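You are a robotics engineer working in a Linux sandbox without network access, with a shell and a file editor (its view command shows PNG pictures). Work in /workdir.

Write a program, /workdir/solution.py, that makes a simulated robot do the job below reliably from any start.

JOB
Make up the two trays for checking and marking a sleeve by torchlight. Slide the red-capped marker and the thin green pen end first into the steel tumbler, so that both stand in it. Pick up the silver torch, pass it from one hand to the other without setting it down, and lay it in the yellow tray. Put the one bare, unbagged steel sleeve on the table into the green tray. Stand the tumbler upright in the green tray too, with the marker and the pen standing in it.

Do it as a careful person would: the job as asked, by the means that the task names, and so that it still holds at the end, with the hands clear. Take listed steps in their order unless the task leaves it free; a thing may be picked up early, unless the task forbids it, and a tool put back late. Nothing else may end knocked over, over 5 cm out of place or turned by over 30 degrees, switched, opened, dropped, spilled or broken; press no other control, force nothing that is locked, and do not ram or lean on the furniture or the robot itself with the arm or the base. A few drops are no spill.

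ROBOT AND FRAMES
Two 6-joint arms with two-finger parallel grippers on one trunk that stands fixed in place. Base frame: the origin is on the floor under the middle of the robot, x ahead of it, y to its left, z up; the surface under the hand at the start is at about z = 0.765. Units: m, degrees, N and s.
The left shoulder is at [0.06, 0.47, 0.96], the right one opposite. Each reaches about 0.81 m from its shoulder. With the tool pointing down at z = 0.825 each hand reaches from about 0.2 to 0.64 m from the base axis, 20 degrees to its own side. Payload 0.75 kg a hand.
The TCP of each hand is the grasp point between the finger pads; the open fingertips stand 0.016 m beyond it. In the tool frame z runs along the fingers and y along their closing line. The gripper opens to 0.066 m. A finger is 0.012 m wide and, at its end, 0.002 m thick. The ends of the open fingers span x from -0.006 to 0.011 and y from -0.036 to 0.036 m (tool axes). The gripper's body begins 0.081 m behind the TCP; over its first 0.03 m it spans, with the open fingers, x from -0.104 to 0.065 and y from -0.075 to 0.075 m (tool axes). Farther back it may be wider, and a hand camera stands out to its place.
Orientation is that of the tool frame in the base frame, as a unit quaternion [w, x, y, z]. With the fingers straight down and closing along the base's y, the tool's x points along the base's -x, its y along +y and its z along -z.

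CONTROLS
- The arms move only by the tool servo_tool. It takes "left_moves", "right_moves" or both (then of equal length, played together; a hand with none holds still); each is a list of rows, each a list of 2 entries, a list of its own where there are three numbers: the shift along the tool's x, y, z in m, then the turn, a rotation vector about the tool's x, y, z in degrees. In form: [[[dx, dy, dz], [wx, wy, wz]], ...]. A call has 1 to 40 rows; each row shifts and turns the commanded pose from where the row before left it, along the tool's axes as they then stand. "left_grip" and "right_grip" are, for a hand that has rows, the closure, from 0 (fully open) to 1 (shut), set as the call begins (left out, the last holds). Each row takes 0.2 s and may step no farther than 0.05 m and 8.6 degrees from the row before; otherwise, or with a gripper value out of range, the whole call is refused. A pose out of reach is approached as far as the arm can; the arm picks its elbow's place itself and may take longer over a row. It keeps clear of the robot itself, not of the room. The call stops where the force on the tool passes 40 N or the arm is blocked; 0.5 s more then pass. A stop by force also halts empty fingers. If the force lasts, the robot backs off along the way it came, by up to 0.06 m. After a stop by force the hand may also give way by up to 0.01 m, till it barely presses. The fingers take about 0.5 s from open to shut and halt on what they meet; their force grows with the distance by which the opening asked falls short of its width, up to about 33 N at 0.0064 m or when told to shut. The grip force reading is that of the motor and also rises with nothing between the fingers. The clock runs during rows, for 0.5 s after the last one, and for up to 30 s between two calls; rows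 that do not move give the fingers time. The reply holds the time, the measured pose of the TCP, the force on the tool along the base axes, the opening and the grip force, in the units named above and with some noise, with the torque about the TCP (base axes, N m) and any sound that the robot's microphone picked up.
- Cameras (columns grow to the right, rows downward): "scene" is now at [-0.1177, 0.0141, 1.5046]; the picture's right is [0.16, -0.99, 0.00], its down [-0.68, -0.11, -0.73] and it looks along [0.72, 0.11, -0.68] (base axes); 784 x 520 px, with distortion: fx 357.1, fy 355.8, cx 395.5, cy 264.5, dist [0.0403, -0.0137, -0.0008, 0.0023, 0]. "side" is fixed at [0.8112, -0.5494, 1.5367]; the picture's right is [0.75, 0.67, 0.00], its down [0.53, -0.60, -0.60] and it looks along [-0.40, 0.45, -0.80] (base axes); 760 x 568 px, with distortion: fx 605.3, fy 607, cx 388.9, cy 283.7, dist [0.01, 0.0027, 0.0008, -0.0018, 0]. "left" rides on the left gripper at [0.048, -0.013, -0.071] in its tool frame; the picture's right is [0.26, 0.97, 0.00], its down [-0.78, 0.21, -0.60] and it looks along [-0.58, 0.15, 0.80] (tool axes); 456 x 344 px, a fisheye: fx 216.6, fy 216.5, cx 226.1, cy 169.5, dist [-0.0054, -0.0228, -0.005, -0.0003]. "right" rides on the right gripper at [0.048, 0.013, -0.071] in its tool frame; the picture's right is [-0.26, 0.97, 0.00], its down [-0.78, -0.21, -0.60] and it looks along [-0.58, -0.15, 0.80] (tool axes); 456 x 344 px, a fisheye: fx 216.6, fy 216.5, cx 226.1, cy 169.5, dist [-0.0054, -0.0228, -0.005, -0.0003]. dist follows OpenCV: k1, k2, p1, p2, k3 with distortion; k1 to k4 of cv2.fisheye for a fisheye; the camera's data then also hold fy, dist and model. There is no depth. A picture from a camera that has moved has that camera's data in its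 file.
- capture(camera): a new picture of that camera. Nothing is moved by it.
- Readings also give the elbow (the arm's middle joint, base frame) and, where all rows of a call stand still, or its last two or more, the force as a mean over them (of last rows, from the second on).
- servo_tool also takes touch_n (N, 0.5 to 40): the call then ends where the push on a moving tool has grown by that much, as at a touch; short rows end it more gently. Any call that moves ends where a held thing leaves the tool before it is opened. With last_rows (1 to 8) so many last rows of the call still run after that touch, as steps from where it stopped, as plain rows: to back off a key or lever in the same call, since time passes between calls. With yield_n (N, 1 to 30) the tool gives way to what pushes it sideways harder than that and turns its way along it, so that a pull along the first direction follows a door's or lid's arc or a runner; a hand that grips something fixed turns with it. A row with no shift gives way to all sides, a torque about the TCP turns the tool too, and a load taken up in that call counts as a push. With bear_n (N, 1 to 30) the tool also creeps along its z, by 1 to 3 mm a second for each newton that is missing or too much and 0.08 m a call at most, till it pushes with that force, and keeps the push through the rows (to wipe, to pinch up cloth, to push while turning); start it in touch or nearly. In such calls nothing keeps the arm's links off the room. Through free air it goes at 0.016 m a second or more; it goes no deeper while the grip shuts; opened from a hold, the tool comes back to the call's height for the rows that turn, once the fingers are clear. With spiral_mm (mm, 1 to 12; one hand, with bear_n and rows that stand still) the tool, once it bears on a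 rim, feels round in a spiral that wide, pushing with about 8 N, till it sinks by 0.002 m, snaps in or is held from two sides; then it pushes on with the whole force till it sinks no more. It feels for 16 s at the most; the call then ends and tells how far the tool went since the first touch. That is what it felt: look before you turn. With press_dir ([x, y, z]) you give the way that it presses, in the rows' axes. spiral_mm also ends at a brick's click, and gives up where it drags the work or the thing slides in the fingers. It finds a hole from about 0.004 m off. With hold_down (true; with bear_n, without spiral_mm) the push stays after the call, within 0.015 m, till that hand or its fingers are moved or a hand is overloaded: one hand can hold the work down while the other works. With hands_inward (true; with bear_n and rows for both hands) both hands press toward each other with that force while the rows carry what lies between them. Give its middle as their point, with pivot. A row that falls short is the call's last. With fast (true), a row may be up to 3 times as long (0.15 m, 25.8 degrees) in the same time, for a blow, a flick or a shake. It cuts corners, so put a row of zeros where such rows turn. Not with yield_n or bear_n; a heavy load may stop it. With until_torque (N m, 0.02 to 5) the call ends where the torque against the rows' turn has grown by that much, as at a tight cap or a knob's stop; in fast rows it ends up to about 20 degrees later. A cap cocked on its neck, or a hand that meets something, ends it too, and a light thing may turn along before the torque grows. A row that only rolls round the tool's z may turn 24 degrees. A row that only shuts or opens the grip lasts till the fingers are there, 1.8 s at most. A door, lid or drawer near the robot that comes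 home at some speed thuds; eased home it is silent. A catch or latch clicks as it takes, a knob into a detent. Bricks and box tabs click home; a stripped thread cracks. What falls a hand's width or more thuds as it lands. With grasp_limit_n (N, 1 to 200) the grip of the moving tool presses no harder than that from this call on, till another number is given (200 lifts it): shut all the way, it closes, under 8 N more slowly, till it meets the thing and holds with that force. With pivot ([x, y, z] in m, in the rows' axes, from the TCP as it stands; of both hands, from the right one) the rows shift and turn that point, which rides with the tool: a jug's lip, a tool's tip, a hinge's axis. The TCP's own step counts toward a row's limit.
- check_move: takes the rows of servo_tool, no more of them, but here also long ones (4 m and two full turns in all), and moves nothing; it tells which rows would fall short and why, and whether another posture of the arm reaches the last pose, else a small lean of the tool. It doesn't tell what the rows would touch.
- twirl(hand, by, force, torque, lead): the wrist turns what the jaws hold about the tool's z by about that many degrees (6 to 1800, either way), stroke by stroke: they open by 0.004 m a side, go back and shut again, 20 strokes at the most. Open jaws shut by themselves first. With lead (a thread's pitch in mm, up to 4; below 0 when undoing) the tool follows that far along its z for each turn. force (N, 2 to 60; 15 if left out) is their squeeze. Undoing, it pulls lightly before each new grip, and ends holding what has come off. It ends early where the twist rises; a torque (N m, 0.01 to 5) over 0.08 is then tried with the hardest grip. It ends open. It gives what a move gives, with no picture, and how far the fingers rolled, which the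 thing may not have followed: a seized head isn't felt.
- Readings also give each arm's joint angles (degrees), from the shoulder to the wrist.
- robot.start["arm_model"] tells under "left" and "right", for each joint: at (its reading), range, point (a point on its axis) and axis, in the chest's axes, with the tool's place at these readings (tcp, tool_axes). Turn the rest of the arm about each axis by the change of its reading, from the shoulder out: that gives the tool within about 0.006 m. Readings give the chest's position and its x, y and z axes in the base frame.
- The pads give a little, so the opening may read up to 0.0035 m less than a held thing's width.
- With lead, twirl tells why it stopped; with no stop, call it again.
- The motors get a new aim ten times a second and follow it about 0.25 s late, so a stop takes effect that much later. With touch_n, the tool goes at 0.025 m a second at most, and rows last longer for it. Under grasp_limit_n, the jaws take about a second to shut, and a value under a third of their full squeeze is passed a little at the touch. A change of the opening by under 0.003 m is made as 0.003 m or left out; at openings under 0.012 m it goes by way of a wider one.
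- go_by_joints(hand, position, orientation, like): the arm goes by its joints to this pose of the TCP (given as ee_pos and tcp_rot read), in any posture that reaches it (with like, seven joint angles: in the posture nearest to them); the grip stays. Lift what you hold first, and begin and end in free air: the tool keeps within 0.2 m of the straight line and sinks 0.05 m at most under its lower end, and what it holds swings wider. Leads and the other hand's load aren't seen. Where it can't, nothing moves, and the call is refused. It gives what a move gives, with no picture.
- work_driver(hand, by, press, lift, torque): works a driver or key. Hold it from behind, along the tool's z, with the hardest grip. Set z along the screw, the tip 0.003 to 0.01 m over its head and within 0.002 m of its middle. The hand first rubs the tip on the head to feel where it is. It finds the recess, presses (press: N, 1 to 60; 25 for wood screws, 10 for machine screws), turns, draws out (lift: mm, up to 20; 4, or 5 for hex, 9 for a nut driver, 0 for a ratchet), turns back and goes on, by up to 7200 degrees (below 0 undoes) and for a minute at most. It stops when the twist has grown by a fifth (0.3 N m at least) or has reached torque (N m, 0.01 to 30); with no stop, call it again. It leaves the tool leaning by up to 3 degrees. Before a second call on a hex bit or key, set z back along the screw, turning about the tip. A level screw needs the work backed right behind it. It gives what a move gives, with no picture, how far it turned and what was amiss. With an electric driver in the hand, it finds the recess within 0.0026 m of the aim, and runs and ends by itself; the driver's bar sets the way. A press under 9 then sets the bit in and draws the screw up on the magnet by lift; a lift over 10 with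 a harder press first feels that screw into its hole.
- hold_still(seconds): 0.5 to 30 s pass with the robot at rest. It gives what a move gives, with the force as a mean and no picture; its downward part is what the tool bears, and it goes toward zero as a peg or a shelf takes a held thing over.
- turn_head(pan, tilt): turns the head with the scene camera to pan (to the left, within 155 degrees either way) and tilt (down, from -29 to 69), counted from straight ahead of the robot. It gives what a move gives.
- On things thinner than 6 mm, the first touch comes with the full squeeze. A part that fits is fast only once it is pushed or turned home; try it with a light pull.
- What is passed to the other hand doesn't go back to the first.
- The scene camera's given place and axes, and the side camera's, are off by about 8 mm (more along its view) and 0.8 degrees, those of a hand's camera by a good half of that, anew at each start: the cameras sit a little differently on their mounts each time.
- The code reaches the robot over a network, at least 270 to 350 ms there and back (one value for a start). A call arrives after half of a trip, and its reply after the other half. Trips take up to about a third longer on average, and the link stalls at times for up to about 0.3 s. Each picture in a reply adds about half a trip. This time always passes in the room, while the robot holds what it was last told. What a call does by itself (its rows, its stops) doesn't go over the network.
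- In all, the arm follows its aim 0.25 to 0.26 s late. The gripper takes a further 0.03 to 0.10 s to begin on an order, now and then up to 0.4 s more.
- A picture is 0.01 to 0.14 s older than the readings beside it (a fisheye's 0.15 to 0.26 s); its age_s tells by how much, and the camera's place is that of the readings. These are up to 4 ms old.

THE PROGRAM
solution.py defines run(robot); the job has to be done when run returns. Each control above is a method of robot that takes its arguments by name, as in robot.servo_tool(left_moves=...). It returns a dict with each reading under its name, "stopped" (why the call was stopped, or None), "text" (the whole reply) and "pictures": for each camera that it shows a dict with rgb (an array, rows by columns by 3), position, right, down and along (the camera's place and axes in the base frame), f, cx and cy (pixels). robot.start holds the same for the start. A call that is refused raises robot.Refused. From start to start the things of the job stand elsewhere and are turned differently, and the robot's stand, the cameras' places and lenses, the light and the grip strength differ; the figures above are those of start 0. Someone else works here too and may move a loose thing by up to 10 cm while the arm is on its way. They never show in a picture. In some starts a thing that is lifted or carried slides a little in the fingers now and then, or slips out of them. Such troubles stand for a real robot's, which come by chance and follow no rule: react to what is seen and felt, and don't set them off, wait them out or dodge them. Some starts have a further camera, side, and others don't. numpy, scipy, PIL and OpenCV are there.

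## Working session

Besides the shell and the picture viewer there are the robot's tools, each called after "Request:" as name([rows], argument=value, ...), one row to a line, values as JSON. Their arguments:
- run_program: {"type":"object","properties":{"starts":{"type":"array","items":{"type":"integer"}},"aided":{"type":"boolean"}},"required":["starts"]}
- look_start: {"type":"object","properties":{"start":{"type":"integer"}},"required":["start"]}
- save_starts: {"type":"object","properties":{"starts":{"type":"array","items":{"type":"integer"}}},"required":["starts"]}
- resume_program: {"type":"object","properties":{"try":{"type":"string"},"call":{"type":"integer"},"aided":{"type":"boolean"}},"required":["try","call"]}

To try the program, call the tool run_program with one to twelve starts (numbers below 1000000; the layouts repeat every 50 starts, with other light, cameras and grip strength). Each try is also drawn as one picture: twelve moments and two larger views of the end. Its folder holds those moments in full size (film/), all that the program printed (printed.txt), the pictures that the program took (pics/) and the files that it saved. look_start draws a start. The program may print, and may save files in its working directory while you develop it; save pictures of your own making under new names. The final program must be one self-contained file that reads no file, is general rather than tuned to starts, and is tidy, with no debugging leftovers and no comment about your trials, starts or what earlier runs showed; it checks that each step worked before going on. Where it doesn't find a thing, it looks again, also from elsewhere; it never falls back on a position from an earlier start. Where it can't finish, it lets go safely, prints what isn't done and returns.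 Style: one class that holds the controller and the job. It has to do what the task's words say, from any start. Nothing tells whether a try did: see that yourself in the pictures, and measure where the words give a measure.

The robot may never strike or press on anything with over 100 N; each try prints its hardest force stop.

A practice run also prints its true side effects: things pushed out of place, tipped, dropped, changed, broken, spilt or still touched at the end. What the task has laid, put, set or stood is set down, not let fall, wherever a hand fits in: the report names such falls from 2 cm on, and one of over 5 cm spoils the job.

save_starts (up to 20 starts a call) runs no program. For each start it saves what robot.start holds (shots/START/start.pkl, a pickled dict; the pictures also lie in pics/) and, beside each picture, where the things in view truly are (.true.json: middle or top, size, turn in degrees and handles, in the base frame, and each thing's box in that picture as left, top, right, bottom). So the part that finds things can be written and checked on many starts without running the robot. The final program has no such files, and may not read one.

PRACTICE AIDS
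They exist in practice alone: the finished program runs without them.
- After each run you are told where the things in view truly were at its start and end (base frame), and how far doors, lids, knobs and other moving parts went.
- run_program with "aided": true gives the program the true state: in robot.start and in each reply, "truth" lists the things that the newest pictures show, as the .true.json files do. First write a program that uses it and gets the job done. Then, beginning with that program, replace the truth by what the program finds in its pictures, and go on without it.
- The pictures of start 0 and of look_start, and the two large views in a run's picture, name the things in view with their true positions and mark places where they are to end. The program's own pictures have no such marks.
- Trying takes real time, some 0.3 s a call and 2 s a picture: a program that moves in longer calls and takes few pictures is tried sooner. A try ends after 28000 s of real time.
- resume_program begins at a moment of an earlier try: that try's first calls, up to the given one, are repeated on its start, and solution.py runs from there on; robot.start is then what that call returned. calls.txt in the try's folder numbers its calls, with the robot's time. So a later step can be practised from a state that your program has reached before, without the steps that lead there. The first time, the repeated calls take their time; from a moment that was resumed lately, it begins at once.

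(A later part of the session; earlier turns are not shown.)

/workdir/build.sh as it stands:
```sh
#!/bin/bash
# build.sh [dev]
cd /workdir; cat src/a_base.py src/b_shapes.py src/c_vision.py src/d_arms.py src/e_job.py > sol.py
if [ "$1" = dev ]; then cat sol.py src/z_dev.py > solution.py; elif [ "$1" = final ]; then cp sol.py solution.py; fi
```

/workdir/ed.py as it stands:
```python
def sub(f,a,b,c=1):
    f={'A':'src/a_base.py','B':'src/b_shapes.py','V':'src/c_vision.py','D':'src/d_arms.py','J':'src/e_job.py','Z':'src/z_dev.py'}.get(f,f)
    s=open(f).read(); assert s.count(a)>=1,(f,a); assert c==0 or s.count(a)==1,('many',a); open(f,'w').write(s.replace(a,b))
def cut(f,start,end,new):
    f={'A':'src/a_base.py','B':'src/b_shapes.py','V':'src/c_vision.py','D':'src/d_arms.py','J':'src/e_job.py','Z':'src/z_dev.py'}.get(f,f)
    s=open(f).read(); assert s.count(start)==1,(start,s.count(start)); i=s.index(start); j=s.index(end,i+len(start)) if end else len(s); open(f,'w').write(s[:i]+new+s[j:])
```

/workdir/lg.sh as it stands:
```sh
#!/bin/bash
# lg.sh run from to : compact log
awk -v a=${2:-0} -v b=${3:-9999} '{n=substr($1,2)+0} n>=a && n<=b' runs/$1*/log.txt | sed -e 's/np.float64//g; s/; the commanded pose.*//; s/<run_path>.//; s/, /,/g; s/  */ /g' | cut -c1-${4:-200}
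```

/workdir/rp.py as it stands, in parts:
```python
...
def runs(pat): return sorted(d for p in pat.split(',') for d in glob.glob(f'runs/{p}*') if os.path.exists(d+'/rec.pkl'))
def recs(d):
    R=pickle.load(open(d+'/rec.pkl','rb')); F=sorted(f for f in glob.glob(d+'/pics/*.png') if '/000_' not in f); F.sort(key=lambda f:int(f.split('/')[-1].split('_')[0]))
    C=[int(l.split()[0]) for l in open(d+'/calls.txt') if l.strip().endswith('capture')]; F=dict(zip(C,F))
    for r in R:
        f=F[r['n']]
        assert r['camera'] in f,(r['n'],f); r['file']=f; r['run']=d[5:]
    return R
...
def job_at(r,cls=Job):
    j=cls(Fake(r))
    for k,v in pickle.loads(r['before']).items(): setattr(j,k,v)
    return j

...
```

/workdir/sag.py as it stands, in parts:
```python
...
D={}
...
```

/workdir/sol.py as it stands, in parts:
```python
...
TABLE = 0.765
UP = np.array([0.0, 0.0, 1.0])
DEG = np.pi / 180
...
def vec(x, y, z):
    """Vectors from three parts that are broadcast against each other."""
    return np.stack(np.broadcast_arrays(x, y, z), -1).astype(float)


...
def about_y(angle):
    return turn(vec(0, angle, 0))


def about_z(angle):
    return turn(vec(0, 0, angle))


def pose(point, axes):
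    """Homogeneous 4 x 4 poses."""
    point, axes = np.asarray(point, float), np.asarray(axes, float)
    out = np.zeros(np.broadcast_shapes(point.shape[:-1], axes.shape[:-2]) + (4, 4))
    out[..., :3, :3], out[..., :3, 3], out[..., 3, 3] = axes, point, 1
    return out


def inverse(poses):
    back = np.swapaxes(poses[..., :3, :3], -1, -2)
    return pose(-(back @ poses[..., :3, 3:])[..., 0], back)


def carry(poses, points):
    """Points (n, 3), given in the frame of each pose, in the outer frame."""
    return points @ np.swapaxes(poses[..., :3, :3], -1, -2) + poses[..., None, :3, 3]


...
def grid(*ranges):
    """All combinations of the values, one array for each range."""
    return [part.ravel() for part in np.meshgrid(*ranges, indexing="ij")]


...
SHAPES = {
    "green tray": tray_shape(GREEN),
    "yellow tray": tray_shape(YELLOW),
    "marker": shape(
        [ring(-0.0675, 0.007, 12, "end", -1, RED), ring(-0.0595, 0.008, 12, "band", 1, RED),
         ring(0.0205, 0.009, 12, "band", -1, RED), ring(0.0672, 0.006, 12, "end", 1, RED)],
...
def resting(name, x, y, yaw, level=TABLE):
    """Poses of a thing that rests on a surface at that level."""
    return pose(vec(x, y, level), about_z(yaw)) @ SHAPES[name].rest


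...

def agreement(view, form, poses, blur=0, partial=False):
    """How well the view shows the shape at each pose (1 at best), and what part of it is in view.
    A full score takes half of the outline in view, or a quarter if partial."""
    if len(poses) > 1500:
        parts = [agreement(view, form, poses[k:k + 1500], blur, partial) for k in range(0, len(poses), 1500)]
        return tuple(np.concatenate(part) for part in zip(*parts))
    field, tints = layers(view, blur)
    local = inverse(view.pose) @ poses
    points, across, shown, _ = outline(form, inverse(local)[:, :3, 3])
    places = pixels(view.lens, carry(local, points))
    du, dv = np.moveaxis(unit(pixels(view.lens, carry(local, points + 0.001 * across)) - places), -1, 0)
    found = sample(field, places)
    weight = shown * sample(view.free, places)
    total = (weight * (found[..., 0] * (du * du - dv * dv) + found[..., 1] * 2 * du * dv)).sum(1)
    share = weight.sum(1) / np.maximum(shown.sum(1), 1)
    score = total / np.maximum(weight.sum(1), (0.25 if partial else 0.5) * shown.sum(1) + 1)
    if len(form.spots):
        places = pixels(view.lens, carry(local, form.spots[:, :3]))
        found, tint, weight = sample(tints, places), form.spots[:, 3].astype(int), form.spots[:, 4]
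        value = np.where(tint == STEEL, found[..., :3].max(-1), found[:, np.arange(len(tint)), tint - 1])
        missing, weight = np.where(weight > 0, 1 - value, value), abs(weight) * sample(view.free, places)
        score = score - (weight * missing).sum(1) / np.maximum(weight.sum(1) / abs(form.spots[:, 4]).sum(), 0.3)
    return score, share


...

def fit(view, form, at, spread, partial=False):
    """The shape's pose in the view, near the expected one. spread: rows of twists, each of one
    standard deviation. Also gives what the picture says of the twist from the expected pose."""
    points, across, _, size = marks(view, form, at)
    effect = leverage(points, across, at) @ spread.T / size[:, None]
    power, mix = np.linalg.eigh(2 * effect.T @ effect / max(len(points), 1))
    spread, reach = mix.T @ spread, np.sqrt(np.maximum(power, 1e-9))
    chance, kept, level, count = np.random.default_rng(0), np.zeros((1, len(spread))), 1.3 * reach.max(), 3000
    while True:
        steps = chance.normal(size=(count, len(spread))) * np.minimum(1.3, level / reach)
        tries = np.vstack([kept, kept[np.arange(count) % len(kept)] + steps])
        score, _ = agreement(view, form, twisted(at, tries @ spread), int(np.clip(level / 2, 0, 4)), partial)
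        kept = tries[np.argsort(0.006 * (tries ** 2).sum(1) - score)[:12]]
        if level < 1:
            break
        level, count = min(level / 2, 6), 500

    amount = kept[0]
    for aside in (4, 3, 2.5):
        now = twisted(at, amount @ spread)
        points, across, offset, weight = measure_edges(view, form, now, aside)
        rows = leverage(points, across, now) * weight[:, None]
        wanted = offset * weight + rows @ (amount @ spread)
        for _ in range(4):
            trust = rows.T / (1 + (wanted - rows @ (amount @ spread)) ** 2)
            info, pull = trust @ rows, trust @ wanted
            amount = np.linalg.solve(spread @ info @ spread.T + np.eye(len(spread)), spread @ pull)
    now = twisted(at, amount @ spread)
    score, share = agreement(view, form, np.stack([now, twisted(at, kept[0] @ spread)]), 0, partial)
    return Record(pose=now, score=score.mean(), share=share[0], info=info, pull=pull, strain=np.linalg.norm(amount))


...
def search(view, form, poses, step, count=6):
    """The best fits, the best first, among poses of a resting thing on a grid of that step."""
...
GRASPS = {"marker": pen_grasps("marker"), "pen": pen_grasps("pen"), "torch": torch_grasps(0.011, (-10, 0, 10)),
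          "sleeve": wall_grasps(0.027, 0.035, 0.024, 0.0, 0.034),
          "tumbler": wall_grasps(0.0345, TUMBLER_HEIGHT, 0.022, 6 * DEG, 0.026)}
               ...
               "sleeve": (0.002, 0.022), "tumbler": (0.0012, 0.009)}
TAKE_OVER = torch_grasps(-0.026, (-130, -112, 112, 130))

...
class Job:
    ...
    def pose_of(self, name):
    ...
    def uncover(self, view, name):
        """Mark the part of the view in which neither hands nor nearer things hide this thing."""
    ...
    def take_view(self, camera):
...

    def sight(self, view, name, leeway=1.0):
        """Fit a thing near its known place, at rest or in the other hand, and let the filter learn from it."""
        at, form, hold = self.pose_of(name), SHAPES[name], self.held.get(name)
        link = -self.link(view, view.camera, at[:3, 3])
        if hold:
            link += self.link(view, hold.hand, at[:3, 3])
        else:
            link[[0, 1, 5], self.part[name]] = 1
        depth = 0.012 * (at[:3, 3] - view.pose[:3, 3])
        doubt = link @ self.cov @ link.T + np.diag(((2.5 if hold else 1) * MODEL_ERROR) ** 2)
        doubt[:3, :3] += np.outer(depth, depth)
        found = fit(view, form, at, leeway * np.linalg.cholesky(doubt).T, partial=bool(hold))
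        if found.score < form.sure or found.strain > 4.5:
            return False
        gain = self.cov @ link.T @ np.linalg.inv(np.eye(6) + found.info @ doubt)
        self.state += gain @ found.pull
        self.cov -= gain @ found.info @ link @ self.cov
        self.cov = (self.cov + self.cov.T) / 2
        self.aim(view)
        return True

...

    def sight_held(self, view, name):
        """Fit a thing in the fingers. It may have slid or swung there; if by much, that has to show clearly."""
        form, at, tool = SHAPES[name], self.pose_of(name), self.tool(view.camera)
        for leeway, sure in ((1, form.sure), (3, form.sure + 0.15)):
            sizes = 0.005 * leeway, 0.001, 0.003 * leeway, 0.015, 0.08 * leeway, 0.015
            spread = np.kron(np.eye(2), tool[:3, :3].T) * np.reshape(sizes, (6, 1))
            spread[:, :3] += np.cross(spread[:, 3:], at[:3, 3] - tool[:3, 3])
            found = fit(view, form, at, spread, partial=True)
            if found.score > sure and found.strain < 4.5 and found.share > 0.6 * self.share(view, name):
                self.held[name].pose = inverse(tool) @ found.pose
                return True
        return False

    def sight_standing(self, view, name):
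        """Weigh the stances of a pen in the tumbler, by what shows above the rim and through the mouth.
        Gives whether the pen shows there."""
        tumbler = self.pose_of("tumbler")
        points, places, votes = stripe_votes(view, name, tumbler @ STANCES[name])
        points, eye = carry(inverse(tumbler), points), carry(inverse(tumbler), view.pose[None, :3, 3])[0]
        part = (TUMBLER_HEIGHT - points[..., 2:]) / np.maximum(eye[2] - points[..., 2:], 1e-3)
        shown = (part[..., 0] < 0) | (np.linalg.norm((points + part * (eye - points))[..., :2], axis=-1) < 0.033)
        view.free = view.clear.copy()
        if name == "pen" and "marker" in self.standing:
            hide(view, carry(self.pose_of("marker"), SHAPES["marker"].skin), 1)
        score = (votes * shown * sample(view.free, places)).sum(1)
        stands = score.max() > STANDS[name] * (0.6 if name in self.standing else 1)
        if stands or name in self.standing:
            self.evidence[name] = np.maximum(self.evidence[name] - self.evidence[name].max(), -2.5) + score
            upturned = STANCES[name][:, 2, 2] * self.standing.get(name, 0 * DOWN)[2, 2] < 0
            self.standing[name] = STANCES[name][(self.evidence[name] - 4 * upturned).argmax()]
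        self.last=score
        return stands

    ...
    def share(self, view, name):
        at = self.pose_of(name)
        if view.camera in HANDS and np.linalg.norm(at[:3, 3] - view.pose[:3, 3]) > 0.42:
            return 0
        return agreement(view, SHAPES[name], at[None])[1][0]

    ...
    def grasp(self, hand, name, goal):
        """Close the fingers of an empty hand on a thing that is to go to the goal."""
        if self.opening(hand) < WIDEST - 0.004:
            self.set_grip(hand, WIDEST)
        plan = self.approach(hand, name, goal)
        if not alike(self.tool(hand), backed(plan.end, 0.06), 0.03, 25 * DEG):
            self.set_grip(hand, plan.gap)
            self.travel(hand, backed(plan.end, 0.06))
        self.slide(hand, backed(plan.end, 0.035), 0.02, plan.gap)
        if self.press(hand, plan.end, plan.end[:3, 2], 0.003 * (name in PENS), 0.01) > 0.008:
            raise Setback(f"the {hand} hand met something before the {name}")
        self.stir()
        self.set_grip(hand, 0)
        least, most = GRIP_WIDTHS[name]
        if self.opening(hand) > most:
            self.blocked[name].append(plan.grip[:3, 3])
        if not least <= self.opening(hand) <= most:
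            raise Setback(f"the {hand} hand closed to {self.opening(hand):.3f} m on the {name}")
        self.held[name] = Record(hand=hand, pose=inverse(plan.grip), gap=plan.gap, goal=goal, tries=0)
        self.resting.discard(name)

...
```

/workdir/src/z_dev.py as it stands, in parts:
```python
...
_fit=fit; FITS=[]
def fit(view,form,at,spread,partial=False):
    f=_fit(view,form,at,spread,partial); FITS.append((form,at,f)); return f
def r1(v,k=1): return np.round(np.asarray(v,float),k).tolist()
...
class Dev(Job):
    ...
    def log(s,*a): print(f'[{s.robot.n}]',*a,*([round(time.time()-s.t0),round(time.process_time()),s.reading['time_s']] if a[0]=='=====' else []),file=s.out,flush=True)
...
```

```bash
cd /workdir && cat >> sag.py <<'EOF'
for n,R in D.items():
    print(n,[(r[4],r[5],r[3]) for r in R if abs(r[3])>22])
EOF
python3 sag.py 010,011,012 | tail -5; for s in 53 54 55 56 58 60; do echo == $s; awk '/LOOK/{c=$3} /pen ok \[\(/{ if (match($0,/est-true \[[^]]*\]/)) { s=substr($0,RSTART+10,RLENGTH-11); split(s,a,","); if (a[1]^2+a[2]^2>2500) print c, $0 } }' runs/012_start$s/log.txt | cut -c1-150 | head -3; done
```

```text
marker []
pen [('010_start52', '77', np.float64(-119.4)), ('012_start55', '44', np.float64(24.9))]
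torch []
sleeve [('012_start55', '118', np.float64(-30.5)), ('012_start55', '120', np.float64(-122.1)), ('012_start58', '182', np.float64(-94.1)), ('012_start60', '101', np.float64(-46.5)), ('012_start60', '103', np.float64(-135.3))]
tumbler []
== 53
scene [170]      pen ok [(0.46, 0.64, 0.6), (0.37, 0.77, 1.0), (0.36, 0.4, 0.6), (0.46, 0.64, 0.0)] 0.03 est-true [37.3, 77.5, -66.0] tilt 112
scene [171]      pen ok [(0.48, 0.64, 0.2)]  est-true [36.7, 77.3, -66.0] tilt 112
scene [179]      pen ok [(0.5, 0.64, 0.2)]  est-true [37.7, 77.3, -66.0] tilt 112
== 54
left [69]      pen ok [(0.34, 0.59, 0.6), (0.32, 0.58, 2.2), (0.22, 0.77, 1.7), (0.34, 0.59, 0.2)]  est-true [9.3, 293.3, -67.0] tilt 99
left [328]      pen ok [(0.36, 0.59, 0.1), (0.26, 0.53, 1.5), (0.22, 0.77, 1.7), (0.38, 0.59, 0.9)]  est-true [166.3, 135.7, -7.0] tilt 92
left [355]      pen ok [(0.38, 0.61, 0.0), (0.37, 0.6, 2.7), (0.24, 0.76, 1.6), (0.39, 0.6, 1.0)]  est-true [166.3, 135.4, -3.0] tilt 92
== 55
scene [165]      pen ok [(0.33, 0.39, 0.6), (0.34, 0.57, 1.0), (0.27, 0.34, 0.6), (0.33, 0.54, 0.4)] 1.55 est-true [41.0, 74.4, -67.0] tilt 112
scene [166]      pen ok [(0.41, 0.56, 0.6)]  est-true [43.0, 74.6, -67.0] tilt 112
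scene [174]      pen ok [(0.38, 0.55, 0.5)]  est-true [45.6, 75.0, -67.0] tilt 112
== 56
scene [189]      pen ok [(0.45, 0.63, 0.9), (0.29, 0.59, 0.0), (0.25, 0.77, 1.6), (0.42, 0.63, 0.1)] 3.31 est-true [13.5, 53.4, -66.0] tilt 107
scene [190]      pen ok [(0.44, 0.64, 0.1)]  est-true [13.3, 53.5, -66.0] tilt 107
scene [200]      pen ok [(0.51, 0.45, 1.0)]  est-true [21.2, 49.5, -66.0] tilt 107
== 58
scene [52]      pen ok [(0.24, 1.0, 1.2), (0.34, 1.0, 0.3), (0.26, 1.0, 0.5), (0.35, 1.0, 0.1)] 0.21 est-true [69.2, 256.2, -66.0] tilt 102
scene [60]      pen ok [(0.33, 1.0, 0.2)]  est-true [70.0, 253.0, -66.0] tilt 102
scene [68]      pen ok [(0.33, 1.0, 0.1)]  est-true [70.7, 253.0, -66.0] tilt 102
== 60
scene [142]      pen ok [(0.34, 0.59, 0.5), (0.35, 0.45, 0.9), (0.25, 0.5, 1.3), (0.33, 0.58, 0.2)] 1.49 est-true [39.4, 78.6, -66.0] tilt 103
scene [143]      pen ok [(0.34, 0.57, 0.1)]  est-true [39.4, 78.6, -66.0] tilt 103
scene [151]      pen ok [(0.33, 0.57, 0.1)]  est-true [38.9, 78.7, -66.0] tilt 103
```

```bash
cd /workdir && ./lg.sh 012_start60 96 112 190 | grep -v "^\[[0-9]*\] *\(green\|yellow\|marker\|pen\|torch\|tumbler\) "; echo; ./lg.sh 012_start55 116 122 190| grep -v "^\[[0-9]*\] *\(green\|yellow\|marker\|pen\|torch\|tumbler\) "; echo; ./lg.sh 012_start58 176 184 190| grep -v "^\[[0-9]*\] *\(green\|yellow\|marker\|pen\|torch\|tumbler\) "; sed -n '100,104p' runs/012_start60/calls.txt
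```

```text
[96] grip left 0.034 -> 0.034 0.0 F [-3.1,3.5,2.5]
[97] travel left [0.447,-0.023,0.845] err [-0.7,0.9,1.3] [-0.2,0.1,0.1] q [-51.0,41.0,74.0,2.0,32.0,-10.0] F [2.0,-2.7,5.4] w 0.034 0.1
[98] slide left [0.457,-0.032,0.824] err [-0.4,0.0,-2.1] [0.1,-0.2,-0.1] q [-51.0,46.0,69.0,2.0,32.0,-10.0] F [-12.0,14.4,3.7] w 0.034 0.0
[99] slide left [0.47,-0.046,0.795] err [-0.4,-1.1,0.5] [-0.0,0.1,-0.2] q [-51.0,53.0,62.0,1.0,33.0,-9.0] F [-15.8,16.7,4.1] w 0.034 0.0
[99] pressed left [0.47,-0.046,0.795] err [-0.4,-1.1,0.5] [-0.0,0.1,-0.2] q [-51.0,53.0,62.0,1.0,33.0,-9.0] F [-15.8,16.7,4.1] w 0.034 0.0
[100] grip left 0 -> 0.012 21.3 F [-11.2,12.2,4.1]
[101] slide left [0.47,-0.047,0.845] err [-5.2,9.7,-46.5] [3.7,2.2,0.4] q [-51.0,53.0,60.0,1.0,39.0,-8.0] F [16.5,-20.9,-24.1] w 0.012 20.9
[102] LOOK left () d [-3.1,-6.0,-3.4] e [1.8,-3.1,-0.8]
[102] sleeve ok [(0.68,0.57,1.8)] est-true [1.3,3.0,0.9] tilt 3 held [15.0,-27.4,25.1] axis [-0.517,0.009,-0.856]
[103] travel left [0.526,0.087,0.933] err [-63.2,-123.1,-135.3] [0.9,2.4,-45.6] q [-51.0,53.0,60.0,0.0,39.0,-7.0] F [-0.2,0.7,-1.0] w 0.012 21.0
[103] RECOVER the left hand was stopped in row 3 (left hand): the force on the tool passed its limit at 40 N (the readings are from after the stop)
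[104] slide left [0.463,-0.036,0.846] err [-2.3,5.2,-20.1] [1.6,0.8,0.4] q [-51.0,50.0,60.0,1.0,45.0,-7.0] F [0.8,-1.7,-14.1] w 0.012 21.2
[105] travel left [0.28,0.47,1.06] err [-1.4,1.9,4.5] [-1.8,-1.8,-0.5] q [4.0,-28.0,116.0,-7.0,92.0,6.0] F [12.3,-1.1,1.0] w 0.012 21.3
[106] LOOK scene ('green tray',) d [-10.8,2.8,5.6] e [-0.7,-0.8,0.3]
[107] travel left [0.465,0.159,0.933] err [-0.4,3.2,-8.5] [0.7,1.4,0.2] q [-34.0,16.0,100.0,-13.0,35.0,17.0] F [-11.4,8.7,-2.6] w 0.012 21.3
[108] LOOK left ('green tray','sleeve') d [-0.7,-4.6,-1.6] e [2.4,-2.3,-1.3]
[108] sleeve ok [(0.56,0.6,1.0)] est-true [2.7,2.5,1.7] tilt 2 held [14.4,-27.3,28.1] axis [-0.509,0.006,-0.861]
[109] travel left [0.583,0.2,0.856] err [-0.6,-2.0,-2.3] [-0.1,0.2,-0.3] q [-22.0,36.0,81.0,-23.0,36.0,36.0] F [-18.5,6.0,-0.6] w 0.012 21.4
[110] slide left [0.583,0.2,0.844] err [-0.3,0.5,1.1] [-0.2,0.1,-0.1] q [-22.0,37.0,82.0,-24.0,35.0,37.0] F [0.2,-0.7,2.3] w 0.012 21.2
[111] slide left [0.583,0.2,0.798] err [2.6,-0.3,3.3] [-0.4,-0.7,0.5] q [-22.0,42.0,83.0,-27.0,28.0,40.0] F [-0.1,1.0,5.0] w 0.012 21.8
[112] pressed left [0.583,0.2,0.801] err [3.2,-0.8,0.4] [-0.5,-1.0,0.8] q [-22.0,42.0,83.0,-27.0,28.0,40.0] F [1.6,1.1,3.4] w 0.012 20.5

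[116] slide left [0.519,0.034,0.794] err [-1.5,1.4,0.1] [-0.0,-0.1,0.2] q [-47.0,54.0,57.0,12.0,48.0,-21.0] F [-19.5,19.8,4.1] w 0.0334 0.1
[116] pressed left [0.519,0.034,0.794] err [-1.5,1.4,0.1] [-0.0,-0.1,0.2] q [-47.0,54.0,57.0,12.0,48.0,-21.0] F [-19.5,19.8,4.1] w 0.0334 0.1
[117] grip left 0 -> 0.0118 32.7 F [-20.3,20.3,3.6]
[118] slide left [0.518,0.035,0.844] err [-3.4,4.9,-30.5] [2.4,2.3,0.0] q [-47.0,54.0,53.0,11.0,55.0,-20.0] F [10.4,-11.2,-17.6] w 0.0118 33.4
[119] LOOK left () d [5.4,6.9,-1.2] e [-2.6,2.5,2.4]
[119] sleeve ok [(0.69,0.53,1.5)] est-true [1.9,1.3,0.6] tilt 3 held [11.0,-27.7,25.4] axis [-0.386,-0.006,-0.923]
[120] travel left [0.492,0.086,0.931] err [18.7,-44.0,-122.1] [3.0,3.5,-14.8] q [-47.0,53.0,54.0,11.0,55.0,-19.0] F [-12.7,13.3,-2.4] w 0.0118 33.2
[120] RECOVER the left hand was stopped in row 3 (left hand): the force on the tool passed its limit at 40 N (the readings are from after the stop)
[121] slide left [0.511,0.042,0.846] err [-1.8,1.9,-15.3] [1.0,0.9,-0.2] q [-47.0,52.0,52.0,11.0,60.0,-18.0] F [-0.8,2.8,-14.3] w 0.0118 33.1
[122] travel left [0.28,0.47,1.06] err [-5.8,0.5,4.9] [-1.4,-2.6,0.5] q [-0.0,-29.0,116.0,3.0,91.0,0.0] F [14.0,-1.4,3.0] w 0.0118 33.1

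[176] travel left [0.371,0.002,0.852] err [-0.9,0.7,0.3] [0.4,0.0,-0.1] q [-57.0,44.0,63.0,3.0,67.0,-27.0] F [-13.0,20.0,0.9] w 0.0339 0.0
[177] slide left [0.374,-0.0,0.827] err [-0.4,-1.0,0.2] [0.0,0.2,-0.1] q [-56.0,46.0,63.0,3.0,64.0,-27.0] F [-13.0,17.5,2.5] w 0.0339 0.1
[178] slide left [0.38,-0.004,0.793] err [3.0,-1.4,1.6] [-0.7,-0.3,-0.1] q [-56.0,50.0,62.0,3.0,60.0,-27.0] F [-6.7,9.3,4.5] w 0.0339 0.1
[178] pressed left [0.38,-0.004,0.793] err [3.0,-1.4,1.6] [-0.7,-0.3,-0.1] q [-56.0,50.0,62.0,3.0,60.0,-27.0] F [-6.7,9.3,4.5] w 0.0339 0.1
[179] grip left 0 -> 0.0115 32.8 F [-13.5,19.6,3.8]
[180] slide left [0.383,-0.005,0.844] err [-1.1,3.8,-8.4] [1.1,0.6,-0.2] q [-56.0,47.0,60.0,3.0,67.0,-27.0] F [-0.8,0.3,-8.6] w 0.0029 0.0
[181] LOOK left () d [-5.0,-6.5,1.5] e [-0.9,-2.9,-0.7]
[181] sleeve MISS [(0.24,0.68,1.5),(0.34,0.77,2.3)] est-true [2.8,14.3,43.1] tilt 0 held [9.1,-27.0,26.5] axis [-0.174,0.0,-0.985]
[182] travel left [0.51,0.068,0.932] err [-128.2,-71.8,-94.1] [5.4,19.6,-31.2] q [-56.0,47.0,60.0,3.0,67.0,-27.0] F [5.5,-7.2,1.9] w 0.0 25.6
[182] RECOVER the left hand was stopped in row 1 (left hand): the held thing left the tool
[183] grip left 0.02 -> 0.0198 0.0 F [3.6,-4.7,0.4]
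[184] slide left [0.374,0.001,0.887] err [-0.8,1.9,-8.0] [0.9,0.5,-0.1] q [-56.0,43.0,59.0,3.0,72.0,-27.0] F [1.1,1.1,-9.2] w 0.0198 0.1
100 262.8 s servo_tool
101 265.4 s servo_tool
102 265.7 s capture
103 267.9 s servo_tool
104 270.4 s servo_tool
```

```bash
cd /workdir && cat > sc.py <<'EOF'
import re,glob,sys,numpy as np
D={}
for d in sorted(sum([glob.glob(f'runs/{p}*') for p in sys.argv[1].split(',')],[])):
    for l in open(d+'/log.txt'):
        m=re.match(r'\[(\d+)\] LOOK (\w+)',l)
        if m: cam='scene' if m[2]=='scene' else 'hand'; continue
        m=re.match(r'\[(\d+)\] +([a-z ]+) (ok|MISS) (\[.*?\]) .*est-true (\[.*?\]) tilt (\S+)( held)?',l)
        if not m: continue
        F=eval(m[4]); e=np.array(eval(m[5]))
        if not F: continue
        n=m[2]; good=np.linalg.norm(e)<(40 if cam=='scene' else 15) and (n not in('tumbler','sleeve') or m[7] or abs(float(m[6]))<8)
        if n in('pen','marker') and float(m[6])>30 and not m[7]: continue
        D.setdefault((n,cam,'held' if m[7] else 'rest',bool(good),m[3]),[]).append(F[-1][0] if m[3]=='ok' else F[0][0])
for k in sorted(D): print(k,len(D[k]),np.percentile(D[k],[0,2,10,50,100]).round(2))
EOF
python3 sc.py 010,011,012
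```

```text
('green tray', 'hand', 'rest', False, 'ok') 5 [0.48 0.48 0.49 0.57 0.58]
('green tray', 'hand', 'rest', True, 'MISS') 34 [-0.05  0.06  0.18  0.34  0.59]
('green tray', 'hand', 'rest', True, 'ok') 711 [0.45 0.48 0.57 0.83 0.98]
('green tray', 'scene', 'rest', True, 'ok') 42 [0.62 0.68 0.7  0.8  0.91]
('marker', 'hand', 'held', False, 'ok') 1 [0.72 0.72 0.72 0.72 0.72]
('marker', 'hand', 'held', True, 'ok') 49 [0.33 0.36 0.59 0.68 0.91]
('marker', 'hand', 'rest', False, 'MISS') 5 [0.53 0.53 0.54 0.55 0.56]
('marker', 'hand', 'rest', False, 'ok') 1 [0.84 0.84 0.84 0.84 0.84]
('marker', 'hand', 'rest', True, 'ok') 60 [0.54 0.58 0.67 0.76 0.89]
('marker', 'scene', 'rest', False, 'MISS') 17 [0.06 0.06 0.08 0.14 0.22]
('marker', 'scene', 'rest', True, 'ok') 55 [0.61 0.66 0.7  0.77 0.83]
('pen', 'hand', 'held', False, 'MISS') 16 [-0.42 -0.41 -0.4  -0.29  0.14]
('pen', 'hand', 'held', False, 'ok') 25 [0.35 0.44 0.55 0.62 0.72]
('pen', 'hand', 'held', True, 'MISS') 5 [0.12 0.12 0.12 0.15 0.16]
('pen', 'hand', 'held', True, 'ok') 53 [0.38 0.38 0.46 0.61 0.78]
('pen', 'hand', 'rest', False, 'MISS') 118 [-0.38 -0.31 -0.13  0.05  0.24]
('pen', 'hand', 'rest', False, 'ok') 1 [0.38 0.38 0.38 0.38 0.38]
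('pen', 'hand', 'rest', True, 'ok') 95 [0.39 0.45 0.49 0.58 0.8 ]
('pen', 'scene', 'rest', False, 'MISS') 5 [-0.19 -0.16 -0.04  0.29  0.33]
('pen', 'scene', 'rest', False, 'ok') 52 [0.3  0.31 0.32 0.33 0.36]
('pen', 'scene', 'rest', True, 'ok') 86 [0.33 0.37 0.4  0.53 0.63]
('sleeve', 'hand', 'held', False, 'MISS') 1 [0.24 0.24 0.24 0.24 0.24]
('sleeve', 'hand', 'held', False, 'ok') 4 [0.45 0.45 0.46 0.52 0.63]
('sleeve', 'hand', 'held', True, 'ok') 42 [0.48 0.51 0.56 0.67 0.78]
('sleeve', 'hand', 'rest', True, 'MISS') 3 [0.01 0.01 0.03 0.09 0.26]
('sleeve', 'hand', 'rest', True, 'ok') 586 [0.4  0.47 0.54 0.74 0.88]
('sleeve', 'scene', 'rest', True, 'MISS') 5 [0.16 0.16 0.16 0.17 0.24]
('sleeve', 'scene', 'rest', True, 'ok') 535 [0.43 0.45 0.5  0.61 0.78]
('torch', 'hand', 'held', False, 'MISS') 9 [-0.09 -0.08 -0.04 -0.02  0.22]
('torch', 'hand', 'held', False, 'ok') 2 [0.57 0.57 0.57 0.57 0.58]
('torch', 'hand', 'held', True, 'ok') 115 [0.29 0.33 0.39 0.53 0.73]
('torch', 'hand', 'rest', False, 'MISS') 1 [0.04 0.04 0.04 0.04 0.04]
('torch', 'hand', 'rest', False, 'ok') 1 [0.53 0.53 0.53 0.53 0.53]
('torch', 'hand', 'rest', True, 'MISS') 7 [0.1  0.1  0.12 0.19 0.25]
('torch', 'hand', 'rest', True, 'ok') 236 [0.26 0.27 0.34 0.45 0.68]
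('torch', 'scene', 'rest', True, 'ok') 678 [0.26 0.33 0.36 0.43 0.55]
('tumbler', 'hand', 'held', False, 'MISS') 2 [0.26 0.26 0.26 0.28 0.3 ]
('tumbler', 'hand', 'held', False, 'ok') 2 [0.47 0.47 0.47 0.49 0.51]
('tumbler', 'hand', 'held', True, 'ok') 52 [0.4  0.44 0.48 0.68 0.88]
('tumbler', 'hand', 'rest', False, 'MISS') 312 [-0.05 -0.04  0.05  0.22  0.39]
('tumbler', 'hand', 'rest', False, 'ok') 119 [0.35 0.35 0.36 0.41 0.83]
('tumbler', 'hand', 'rest', True, 'MISS') 15 [0.17 0.18 0.19 0.3  0.46]
('tumbler', 'hand', 'rest', True, 'ok') 450 [0.35 0.38 0.46 0.59 0.83]
('tumbler', 'scene', 'rest', False, 'MISS') 3 [0.22 0.22 0.23 0.28 0.32]
('tumbler', 'scene', 'rest', False, 'ok') 287 [0.36 0.39 0.41 0.48 0.57]
('tumbler', 'scene', 'rest', True, 'ok') 394 [0.48 0.5  0.53 0.63 0.79]
('yellow tray', 'hand', 'rest', False, 'ok') 9 [0.65 0.66 0.71 0.84 0.93]
('yellow tray', 'hand', 'rest', True, 'MISS') 14 [0.23 0.23 0.27 0.42 0.76]
('yellow tray', 'hand', 'rest', True, 'ok') 172 [0.45 0.49 0.58 0.75 0.94]
('yellow tray', 'scene', 'rest', True, 'ok') 157 [0.61 0.63 0.71 0.77 0.8 ]
```

```bash
cd /workdir && cp -r src src_old2 && cat > p1.py <<'EOF'
from ed import *
sub('V','''def agreement(view, form, poses, blur=0, partial=False):
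    """How well the view shows the shape at each pose (1 at best), and what part of it is in view.
    A full score takes half of the outline in view, or a quarter if partial."""''','''def agreement(view, form, poses, blur=0, least=0.5):
    """How well the view shows the shape at each pose (1 at best), and what share of it is in view.
    The score falls where that share is less than least."""''')
sub('V','blur, partial) for k','blur, least) for k')
sub('V','(0.25 if partial else 0.5) * shown','least * shown')
sub('V','spread, partial=False','spread, least=0.5')
sub('V',', 0, 4)), partial)',', 0, 4)), least)')
sub('V',']), 0, partial)',']), 0, least)')
sub('Z','''def fit(view,form,at,spread,partial=False):
    f=_fit(view,form,at,spread,partial)''','''def fit(view,form,at,spread,least=.5):
    f=_fit(view,form,at,spread,least)''')
sub('J','def sight(self, view, name, leeway=1.0):','def sight(self, view, name, leeway=1.0, least=0.5):')
sub('J','.T, partial=bool(hold))','.T, 0.25 if hold else least)')
cut('J','    def sight_held(','    def sight_standing(','''    def sight_held(self, view, name):
        """Fit a thing in the fingers. It may have slid or swung there; if by much, that has to show clearly."""
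        form, hold, tool = SHAPES[name], self.held[name], self.tool(view.camera)
        at, least = tool @ hold.seat, max(0.9 * self.share(view, name), 0.25)
        fits = []
        for sizes in PLAY[name]:
            spread = np.kron(np.eye(2), tool[:3, :3].T) * np.reshape(sizes, (6, 1))
            spread[:, :3] += np.cross(spread[:, 3:], at[:3, 3] - tool[:3, 3])
            fits.append(fit(view, form, at, spread, least))
        near, far = (found.score * (found.strain < 4.5) for found in fits)
        if far > max(near, form.sure) + 0.1:
            hold.pose = hold.seat = inverse(tool) @ fits[1].pose
        elif near > form.sure:
            hold.pose = inverse(tool) @ fits[0].pose
        return max(near, far - 0.1) > form.sure

''')
sub('J','pose=inverse(plan.grip), gap','pose=inverse(plan.grip), seat=inverse(plan.grip), gap')
sub('D','''TAKE_OVER = torch''','''# Standard deviations of a held thing's twist in the tool's axes: as it settles, and after a slip.
PLAY = {name: [(0.004, 0.001, 0.004, 0.04, 0.05, 0.04), (0.008, 0.002, 0.008, 0.25, 0.2, 0.25)]
        if name in ("sleeve", "tumbler") else
        [(0.005, 0.001, 0.003, 0.015, 0.08, 0.015), (0.015, 0.001, 0.009, 0.015, 0.24, 0.015)] for name in GRASPS}
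TAKE_OVER = torch''')
EOF
python3 p1.py && ./build.sh && cat > eh.py <<'EOF'
from rp import *
import copy
names=sys.argv[2].split(',')
S={}
for d in runs(sys.argv[1]):
    if d.startswith('runs/013'): continue
    seat={}; off={}; out=[]
    for r in recs(d):
        b=pickle.loads(r['before'])
        for n in names:
            T=r['truth'].get(n); mid=np.array([[0,0,SHAPES[n].walls[[0,-1],0].mean()]])
            if n not in b['held']:
                seat.pop(n,None)
                if T and n in r['seen'] and r['camera']!='scene' and n in r['at']: off[n]=carry(r['at'][n],mid)[0]-T['centre']
                continue
            h=b['held'][n]
            if h.hand!=r['camera'] or not T: continue
            if n not in seat or seat[n].hand!=h.hand: seat[n]=h; h.seat=h.pose
            j=job_at(r); j.held[n]=seat[n]
            v=j.take_view(r['camera']); j.uncover(v,n)
            F=[]; f0=sol.fit
            def ff(*a): F.append(f0(*a)); return F[-1]
            sol.fit=ff; ok=j.sight_held(v,n); sol.fit=f0
            e=(carry(j.pose_of(n),mid)[0]-T['centre'])*1000; e0=(carry(r['at'][n],mid)[0]-T['centre'])*1000
            S.setdefault(n,[]).append((np.linalg.norm(e0),np.linalg.norm(e)))
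            if max(np.linalg.norm(e),np.linalg.norm(e0))>10 or not ok or F[1].score>F[0].score+.1:
                out.append(f"  {r['n']} {n} ok{int(ok)} {F[0].score:.2f}/{F[1].score:.2f} sh{F[0].share:.2f} old {e0.round()} new {e.round()} tilt {T['tilt']} est {np.degrees(np.arccos(abs(j.pose_of(n)[2,2]))):.0f}")
    if out: print(d[5:]); print('\n'.join(out[:6]))
for n in S: print(n,len(S[n]),np.percentile(S[n],[50,80,95],axis=0).T.round(1).tolist())
EOF
python3 eh.py 011,012 sleeve,tumbler
```

```text
011_start50
  105 sleeve ok1 0.62/0.65 sh0.56 old [ 1. -5. 23.] new [-4.  1. -0.] tilt 2 est 1
  107 sleeve ok1 0.73/0.73 sh0.55 old [-3.  5. 23.] new [-1.  1.  2.] tilt 34 est 34
  116 sleeve ok1 0.58/0.64 sh0.57 old [-0.  3. 26.] new [-2.  4.  3.] tilt 22 est 23
  118 sleeve ok1 0.51/0.52 sh0.58 old [ 2. -5. 25.] new [-2.  1.  3.] tilt 2 est 4
012_start54
  171 tumbler ok1 0.26/0.49 sh0.59 old [ 12. -37.  34.] new [ -1. -42.  17.] tilt 38 est 27
  173 tumbler ok1 0.54/0.54 sh0.77 old [ 29. -34.  30.] new [ 15. -43.  16.] tilt 37 est 19
012_start55
  147 tumbler ok1 0.54/0.46 sh0.50 old [-10.   3.  -1.] new [-10.   3.  -1.] tilt 3 est 3
012_start58
  181 sleeve ok0 0.23/0.38 sh0.68 old [ 3. 14. 43.] new [ 3. 15. 43.] tilt 0 est 1
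sleeve 34 [[4.3, 5.8, 25.7], [3.6, 4.6, 6.6]]
tumbler 29 [[4.7, 6.0, 35.2], [4.7, 5.8, 31.3]]
```

```bash
cd /workdir && cat > et.py <<'EOF'
from rp import *
FALLEN = {"tumbler": pose(0.0268*UP, about_y(np.pi/2 - 5.9*DEG)), "sleeve": pose(0.033*UP, about_y(np.pi/2))}
name=sys.argv[2]; form=SHAPES[name]; import copy; f2=copy.copy(form); f2.period=360
ims=[]
for d in runs(sys.argv[1]):
    if d.startswith('runs/013'): continue
    last={}; 
    for r in recs(d):
        T=r['truth'].get(name); b=pickle.loads(r['before'])
        if not T or name in b['held'] or r['n']<5: continue
        c=np.array(T['centre']); key=(r['camera'],tuple((c*30).round()),len(b['standing']),tuple((r['pose'][:3,3]*8).round()))
        if key in last or (abs(T['tilt'])<20 and name not in r['wanted']): continue
        last[key]=1
        j=job_at(r); v=j.take_view(r['camera']); v.pose=r['pose']; j.resting.add(name); j.state[j.part[name][:2]]=c[:2]; j.uncover(v,name)
        if r['camera']!='scene' and np.linalg.norm(c-v.pose[:3,3])>.4: continue
        x,y=grid(np.arange(-.1,.1,.008)+c[0],np.arange(-.1,.1,.008)+c[1]); t0=time.time()
        up=[f for f in search(v,form,resting(name,x,y,0*x),.008) if f.share>.55]
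        p,yaw=grid(np.arange(len(x)),np.arange(30)*12*DEG)
        ly=[f for f in search(v,f2,pose(vec(x[p],y[p],TABLE),about_z(yaw))@FALLEN[name],.008) if f.share>.55]
        def s(F):
            if not F: return '-'
            return '%.2f %s'%(F[0].score,((carry(F[0].pose,np.array([[0,0,form.walls[-1,0]/2]]))[0]-c)*1000).round())
        print(d[5:],r['n'],r['camera'],'tilt',T['tilt'],'up',s(up),'ly',s(ly),'%.1fs'%(time.time()-t0),flush=True)
EOF
python3 et.py 012_start54,012_start58,012_start59,012_start62 tumbler > m1.txt; grep -v "tilt [0-9] " m1.txt | head -50; echo; grep "tilt [0-9] " m1.txt | head -40
```

```text
012_start54 182 scene tilt 84 up 0.32 [ 96. -58.  17.] ly 0.63 [ 1.  4. -0.] 1.8s
012_start54 184 left tilt 84 up 0.20 [ 80. -19.  16.] ly 0.50 [ 74. -50.  -0.] 2.0s
012_start54 200 left tilt 84 up 0.20 [78. 28. 17.] ly 0.53 [ 73. -27.  -0.] 2.5s
012_start54 248 left tilt 84 up 0.21 [55. 54. 17.] ly 0.55 [161. -49.  -0.] 2.4s
012_start54 276 left tilt 84 up 0.18 [67. 35. 17.] ly 0.58 [ 0.  7. -0.] 2.5s
012_start54 284 left tilt 84 up 0.21 [86. 26. 16.] ly 0.69 [ 145. -111.   -0.] 2.4s
012_start54 298 left tilt 84 up 0.20 [48. -0. 16.] ly 0.39 [150. -51.  -0.] 2.5s
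012_start54 300 left tilt 84 up 0.20 [57.  2. 16.] ly 0.57 [162. -50.  -0.] 2.5s
012_start54 324 left tilt 84 up 0.25 [-62.  64.  16.] ly 0.61 [-2.  3.  0.] 2.4s
012_start54 326 left tilt 84 up 0.27 [41. 26. 17.] ly 0.58 [-2.  7. -0.] 2.5s
012_start54 328 left tilt 84 up 0.13 [57. 42. 16.] ly 0.43 [59. 33. -0.] 1.8s
012_start54 338 scene tilt 84 up 0.50 [127. -45.  18.] ly 0.66 [-2.  5.  0.] 2.0s
012_start54 341 left tilt 84 up 0.22 [68. 75. 16.] ly 0.49 [-19. -27.  -0.] 2.0s
012_start54 351 left tilt 84 up 0.27 [-61.  66.  16.] ly 0.67 [-1.  3. -0.] 1.9s
012_start54 353 left tilt 84 up 0.28 [41. 27. 16.] ly 0.52 [-2.  5. -0.] 2.0s
012_start54 355 left tilt 84 up 0.12 [58. 52. 16.] ly 0.41 [60. 36. -0.] 1.8s
012_start54 359 left tilt 84 up 0.43 [-107.    6.   17.] ly 0.63 [-121.   -2.   -0.] 1.9s
012_start54 382 left tilt 84 up 0.23 [ 95. -55.  17.] ly 0.37 [55. 14. -0.] 1.9s
012_start54 384 left tilt 84 up 0.14 [66. 66. 16.] ly 0.33 [ 77. -13.  -0.] 1.9s
012_start54 395 left tilt 84 up 0.39 [-103.   -9.   17.] ly 0.70 [-0.  6.  0.] 1.9s
012_start54 479 left tilt 84 up 0.23 [72. 29. 16.] ly 0.50 [67. 47. -0.] 2.2s
012_start54 483 left tilt 84 up 0.13 [79. 82. 16.] ly 0.50 [141. -46.  -0.] 2.8s
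012_start54 499 left tilt 84 up 0.39 [ 2. -1. 17.] ly 0.71 [-4.  7.  0.] 2.6s
012_start54 686 left tilt 84 up 0.27 [15.  1. 16.] ly 0.59 [72. 38. -0.] 2.3s
012_start58 210 scene tilt 84 up 0.27 [-99.  73.  16.] ly 0.69 [ 3. -3.  0.] 2.0s
012_start58 213 left tilt 84 up 0.30 [-63.  92.  16.] ly 0.47 [-0. -9.  0.] 2.2s
012_start58 215 left tilt 84 up 0.23 [-60.  93.  16.] ly 0.34 [-53.  61.  -0.] 2.0s
012_start58 217 left tilt 84 up 0.29 [-13. -27.  16.] ly 0.49 [-0. -7.  0.] 1.9s
012_start58 219 left tilt 84 up 0.33 [-27.  81.  16.] ly 0.33 [-34.  54.  -0.] 2.5s
012_start58 225 left tilt 84 up 0.23 [ 66. -94.  17.] ly 0.32 [-8. -8. -0.] 2.4s
012_start58 241 left tilt 84 up 0.28 [-66.  93.  16.] ly 0.47 [-2. -7.  0.] 2.2s
012_start58 257 left tilt 84 up 0.31 [ 85. -17.  17.] ly 0.38 [-62. 105.  -0.] 2.6s
012_start58 375 left tilt 84 up - ly - 2.7s
012_start59 49 scene tilt 59 up 0.25 [-45. -22.   1.] ly 0.60 [  38. -135.  -15.] 2.0s
012_start59 51 left tilt 59 up 0.24 [-43. -72.   2.] ly 0.77 [-148.  -34.  -15.] 2.1s
012_start59 82 left tilt 59 up 0.07 [-3. 66.  2.] ly 0.51 [ 51.  29. -15.] 2.2s
012_start59 84 left tilt 59 up - ly - 2.6s
012_start59 91 left tilt 59 up - ly - 2.0s
012_start59 93 right tilt 59 up 0.37 [ 80. -89.   2.] ly 0.67 [ 32.  65. -15.] 2.2s
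012_start59 103 right tilt 59 up - ly 0.28 [  11. -116.  -15.] 2.4s
012_start59 116 left tilt 59 up 0.24 [61. 73.  2.] ly 0.67 [-140.  -99.  -15.] 2.2s
012_start59 118 left tilt 59 up 0.38 [ 116. -117.    2.] ly 0.52 [ 45. 119. -15.] 2.3s
012_start59 127 left tilt 59 up 0.26 [-28. -81.   1.] ly 0.48 [ 58.  58. -15.] 2.0s
012_start59 404 scene tilt 62 up 0.28 [-10.  91.   4.] ly 0.55 [  34. -128.  -14.] 2.0s
012_start62 124 scene tilt 84 up 0.28 [94. 54. 16.] ly 0.47 [-3.  3. -0.] 2.2s
012_start62 126 right tilt 84 up - ly 0.33 [ 101. -162.   -0.] 1.6s
012_start62 128 right tilt 84 up - ly 0.43 [  57. -181.   -0.] 1.6s
012_start62 578 right tilt 84 up - ly - 0.6s

012_start54 5 scene tilt 0 up 0.67 [34. -4. -2.] ly 0.75 [ 56.  -3. -18.] 1.7s
012_start54 19 right tilt 0 up 0.83 [ 2. -8. -0.] ly 0.45 [ 62. -58. -17.] 1.8s
012_start54 29 scene tilt 0 up 0.60 [13.  1. -1.] ly 0.68 [ 33.   3. -17.] 1.7s
012_start54 43 right tilt 0 up 0.59 [ 4. -4. -0.] ly 0.44 [-17. 105. -17.] 1.9s
012_start54 53 scene tilt 0 up 0.53 [ 9. -0. -1.] ly 0.68 [ 32.   2. -18.] 2.2s
012_start54 55 left tilt 0 up 0.57 [ 1. -3. -0.] ly 0.49 [-55. -29. -17.] 2.5s
012_start54 57 left tilt 0 up 0.57 [ 2. -3.  0.] ly 0.75 [-56. -60. -17.] 2.2s
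012_start54 164 left tilt 0 up 0.57 [ 3.  2. -0.] ly 0.50 [ 75. -59. -17.] 2.1s
012_start54 166 left tilt 0 up 0.57 [ 2.  3. -0.] ly 0.54 [-14. 106. -17.] 2.0s
012_start58 5 scene tilt 0 up 0.69 [ 1.  6. -0.] ly 0.80 [ 20.   6. -17.] 2.2s
012_start58 19 right tilt 0 up 0.67 [-3.  3. -0.] ly 0.40 [115.  22. -17.] 2.7s
012_start58 28 scene tilt 0 up 0.64 [-1.  6. -0.] ly 0.72 [ 19.   6. -17.] 2.1s
012_start58 42 right tilt 0 up 0.60 [-4. -2.  0.] ly 0.52 [121.  57. -17.] 1.9s
012_start58 52 scene tilt 0 up 0.65 [-2.  5. -0.] ly 0.70 [ 17.   5. -17.] 1.9s
012_start59 5 scene tilt 0 up 0.73 [13.  6.  0.] ly 0.78 [ 35.   9. -17.] 2.6s
012_start59 16 right tilt 0 up 0.67 [ 6. -5. -0.] ly 0.48 [ 65. -59. -17.] 2.6s
012_start59 25 scene tilt 0 up 0.62 [ 9. -2. -1.] ly 0.70 [ 28.  -0. -17.] 2.3s
012_start59 40 right tilt 0 up 0.60 [ 8. -4. -0.] ly 0.60 [ 24. 142. -17.] 2.0s
012_start62 5 scene tilt 0 up 0.66 [17. -3.  0.] ly 0.65 [ 41.  -2. -17.] 2.3s
012_start62 18 right tilt 0 up 0.74 [ 1. -0. -0.] ly 0.72 [ 84. -60. -17.] 2.5s
012_start62 27 scene tilt 0 up 0.66 [ 6.  1. -0.] ly 0.64 [ 27.   2. -17.] 2.3s
012_start62 42 right tilt 0 up 0.66 [ 8.  1. -0.] ly 0.52 [ 88.  38. -17.] 2.2s
012_start62 51 scene tilt 0 up 0.69 [ 7.  2. -0.] ly 0.65 [ 28.   3. -17.] 1.9s
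012_start62 112 left tilt 0 up 0.55 [ 2.  2. -0.] ly 0.37 [-18.  62. -17.] 2.6s
012_start62 114 left tilt 0 up 0.58 [ 1.  3. -1.] ly - 2.4s
```

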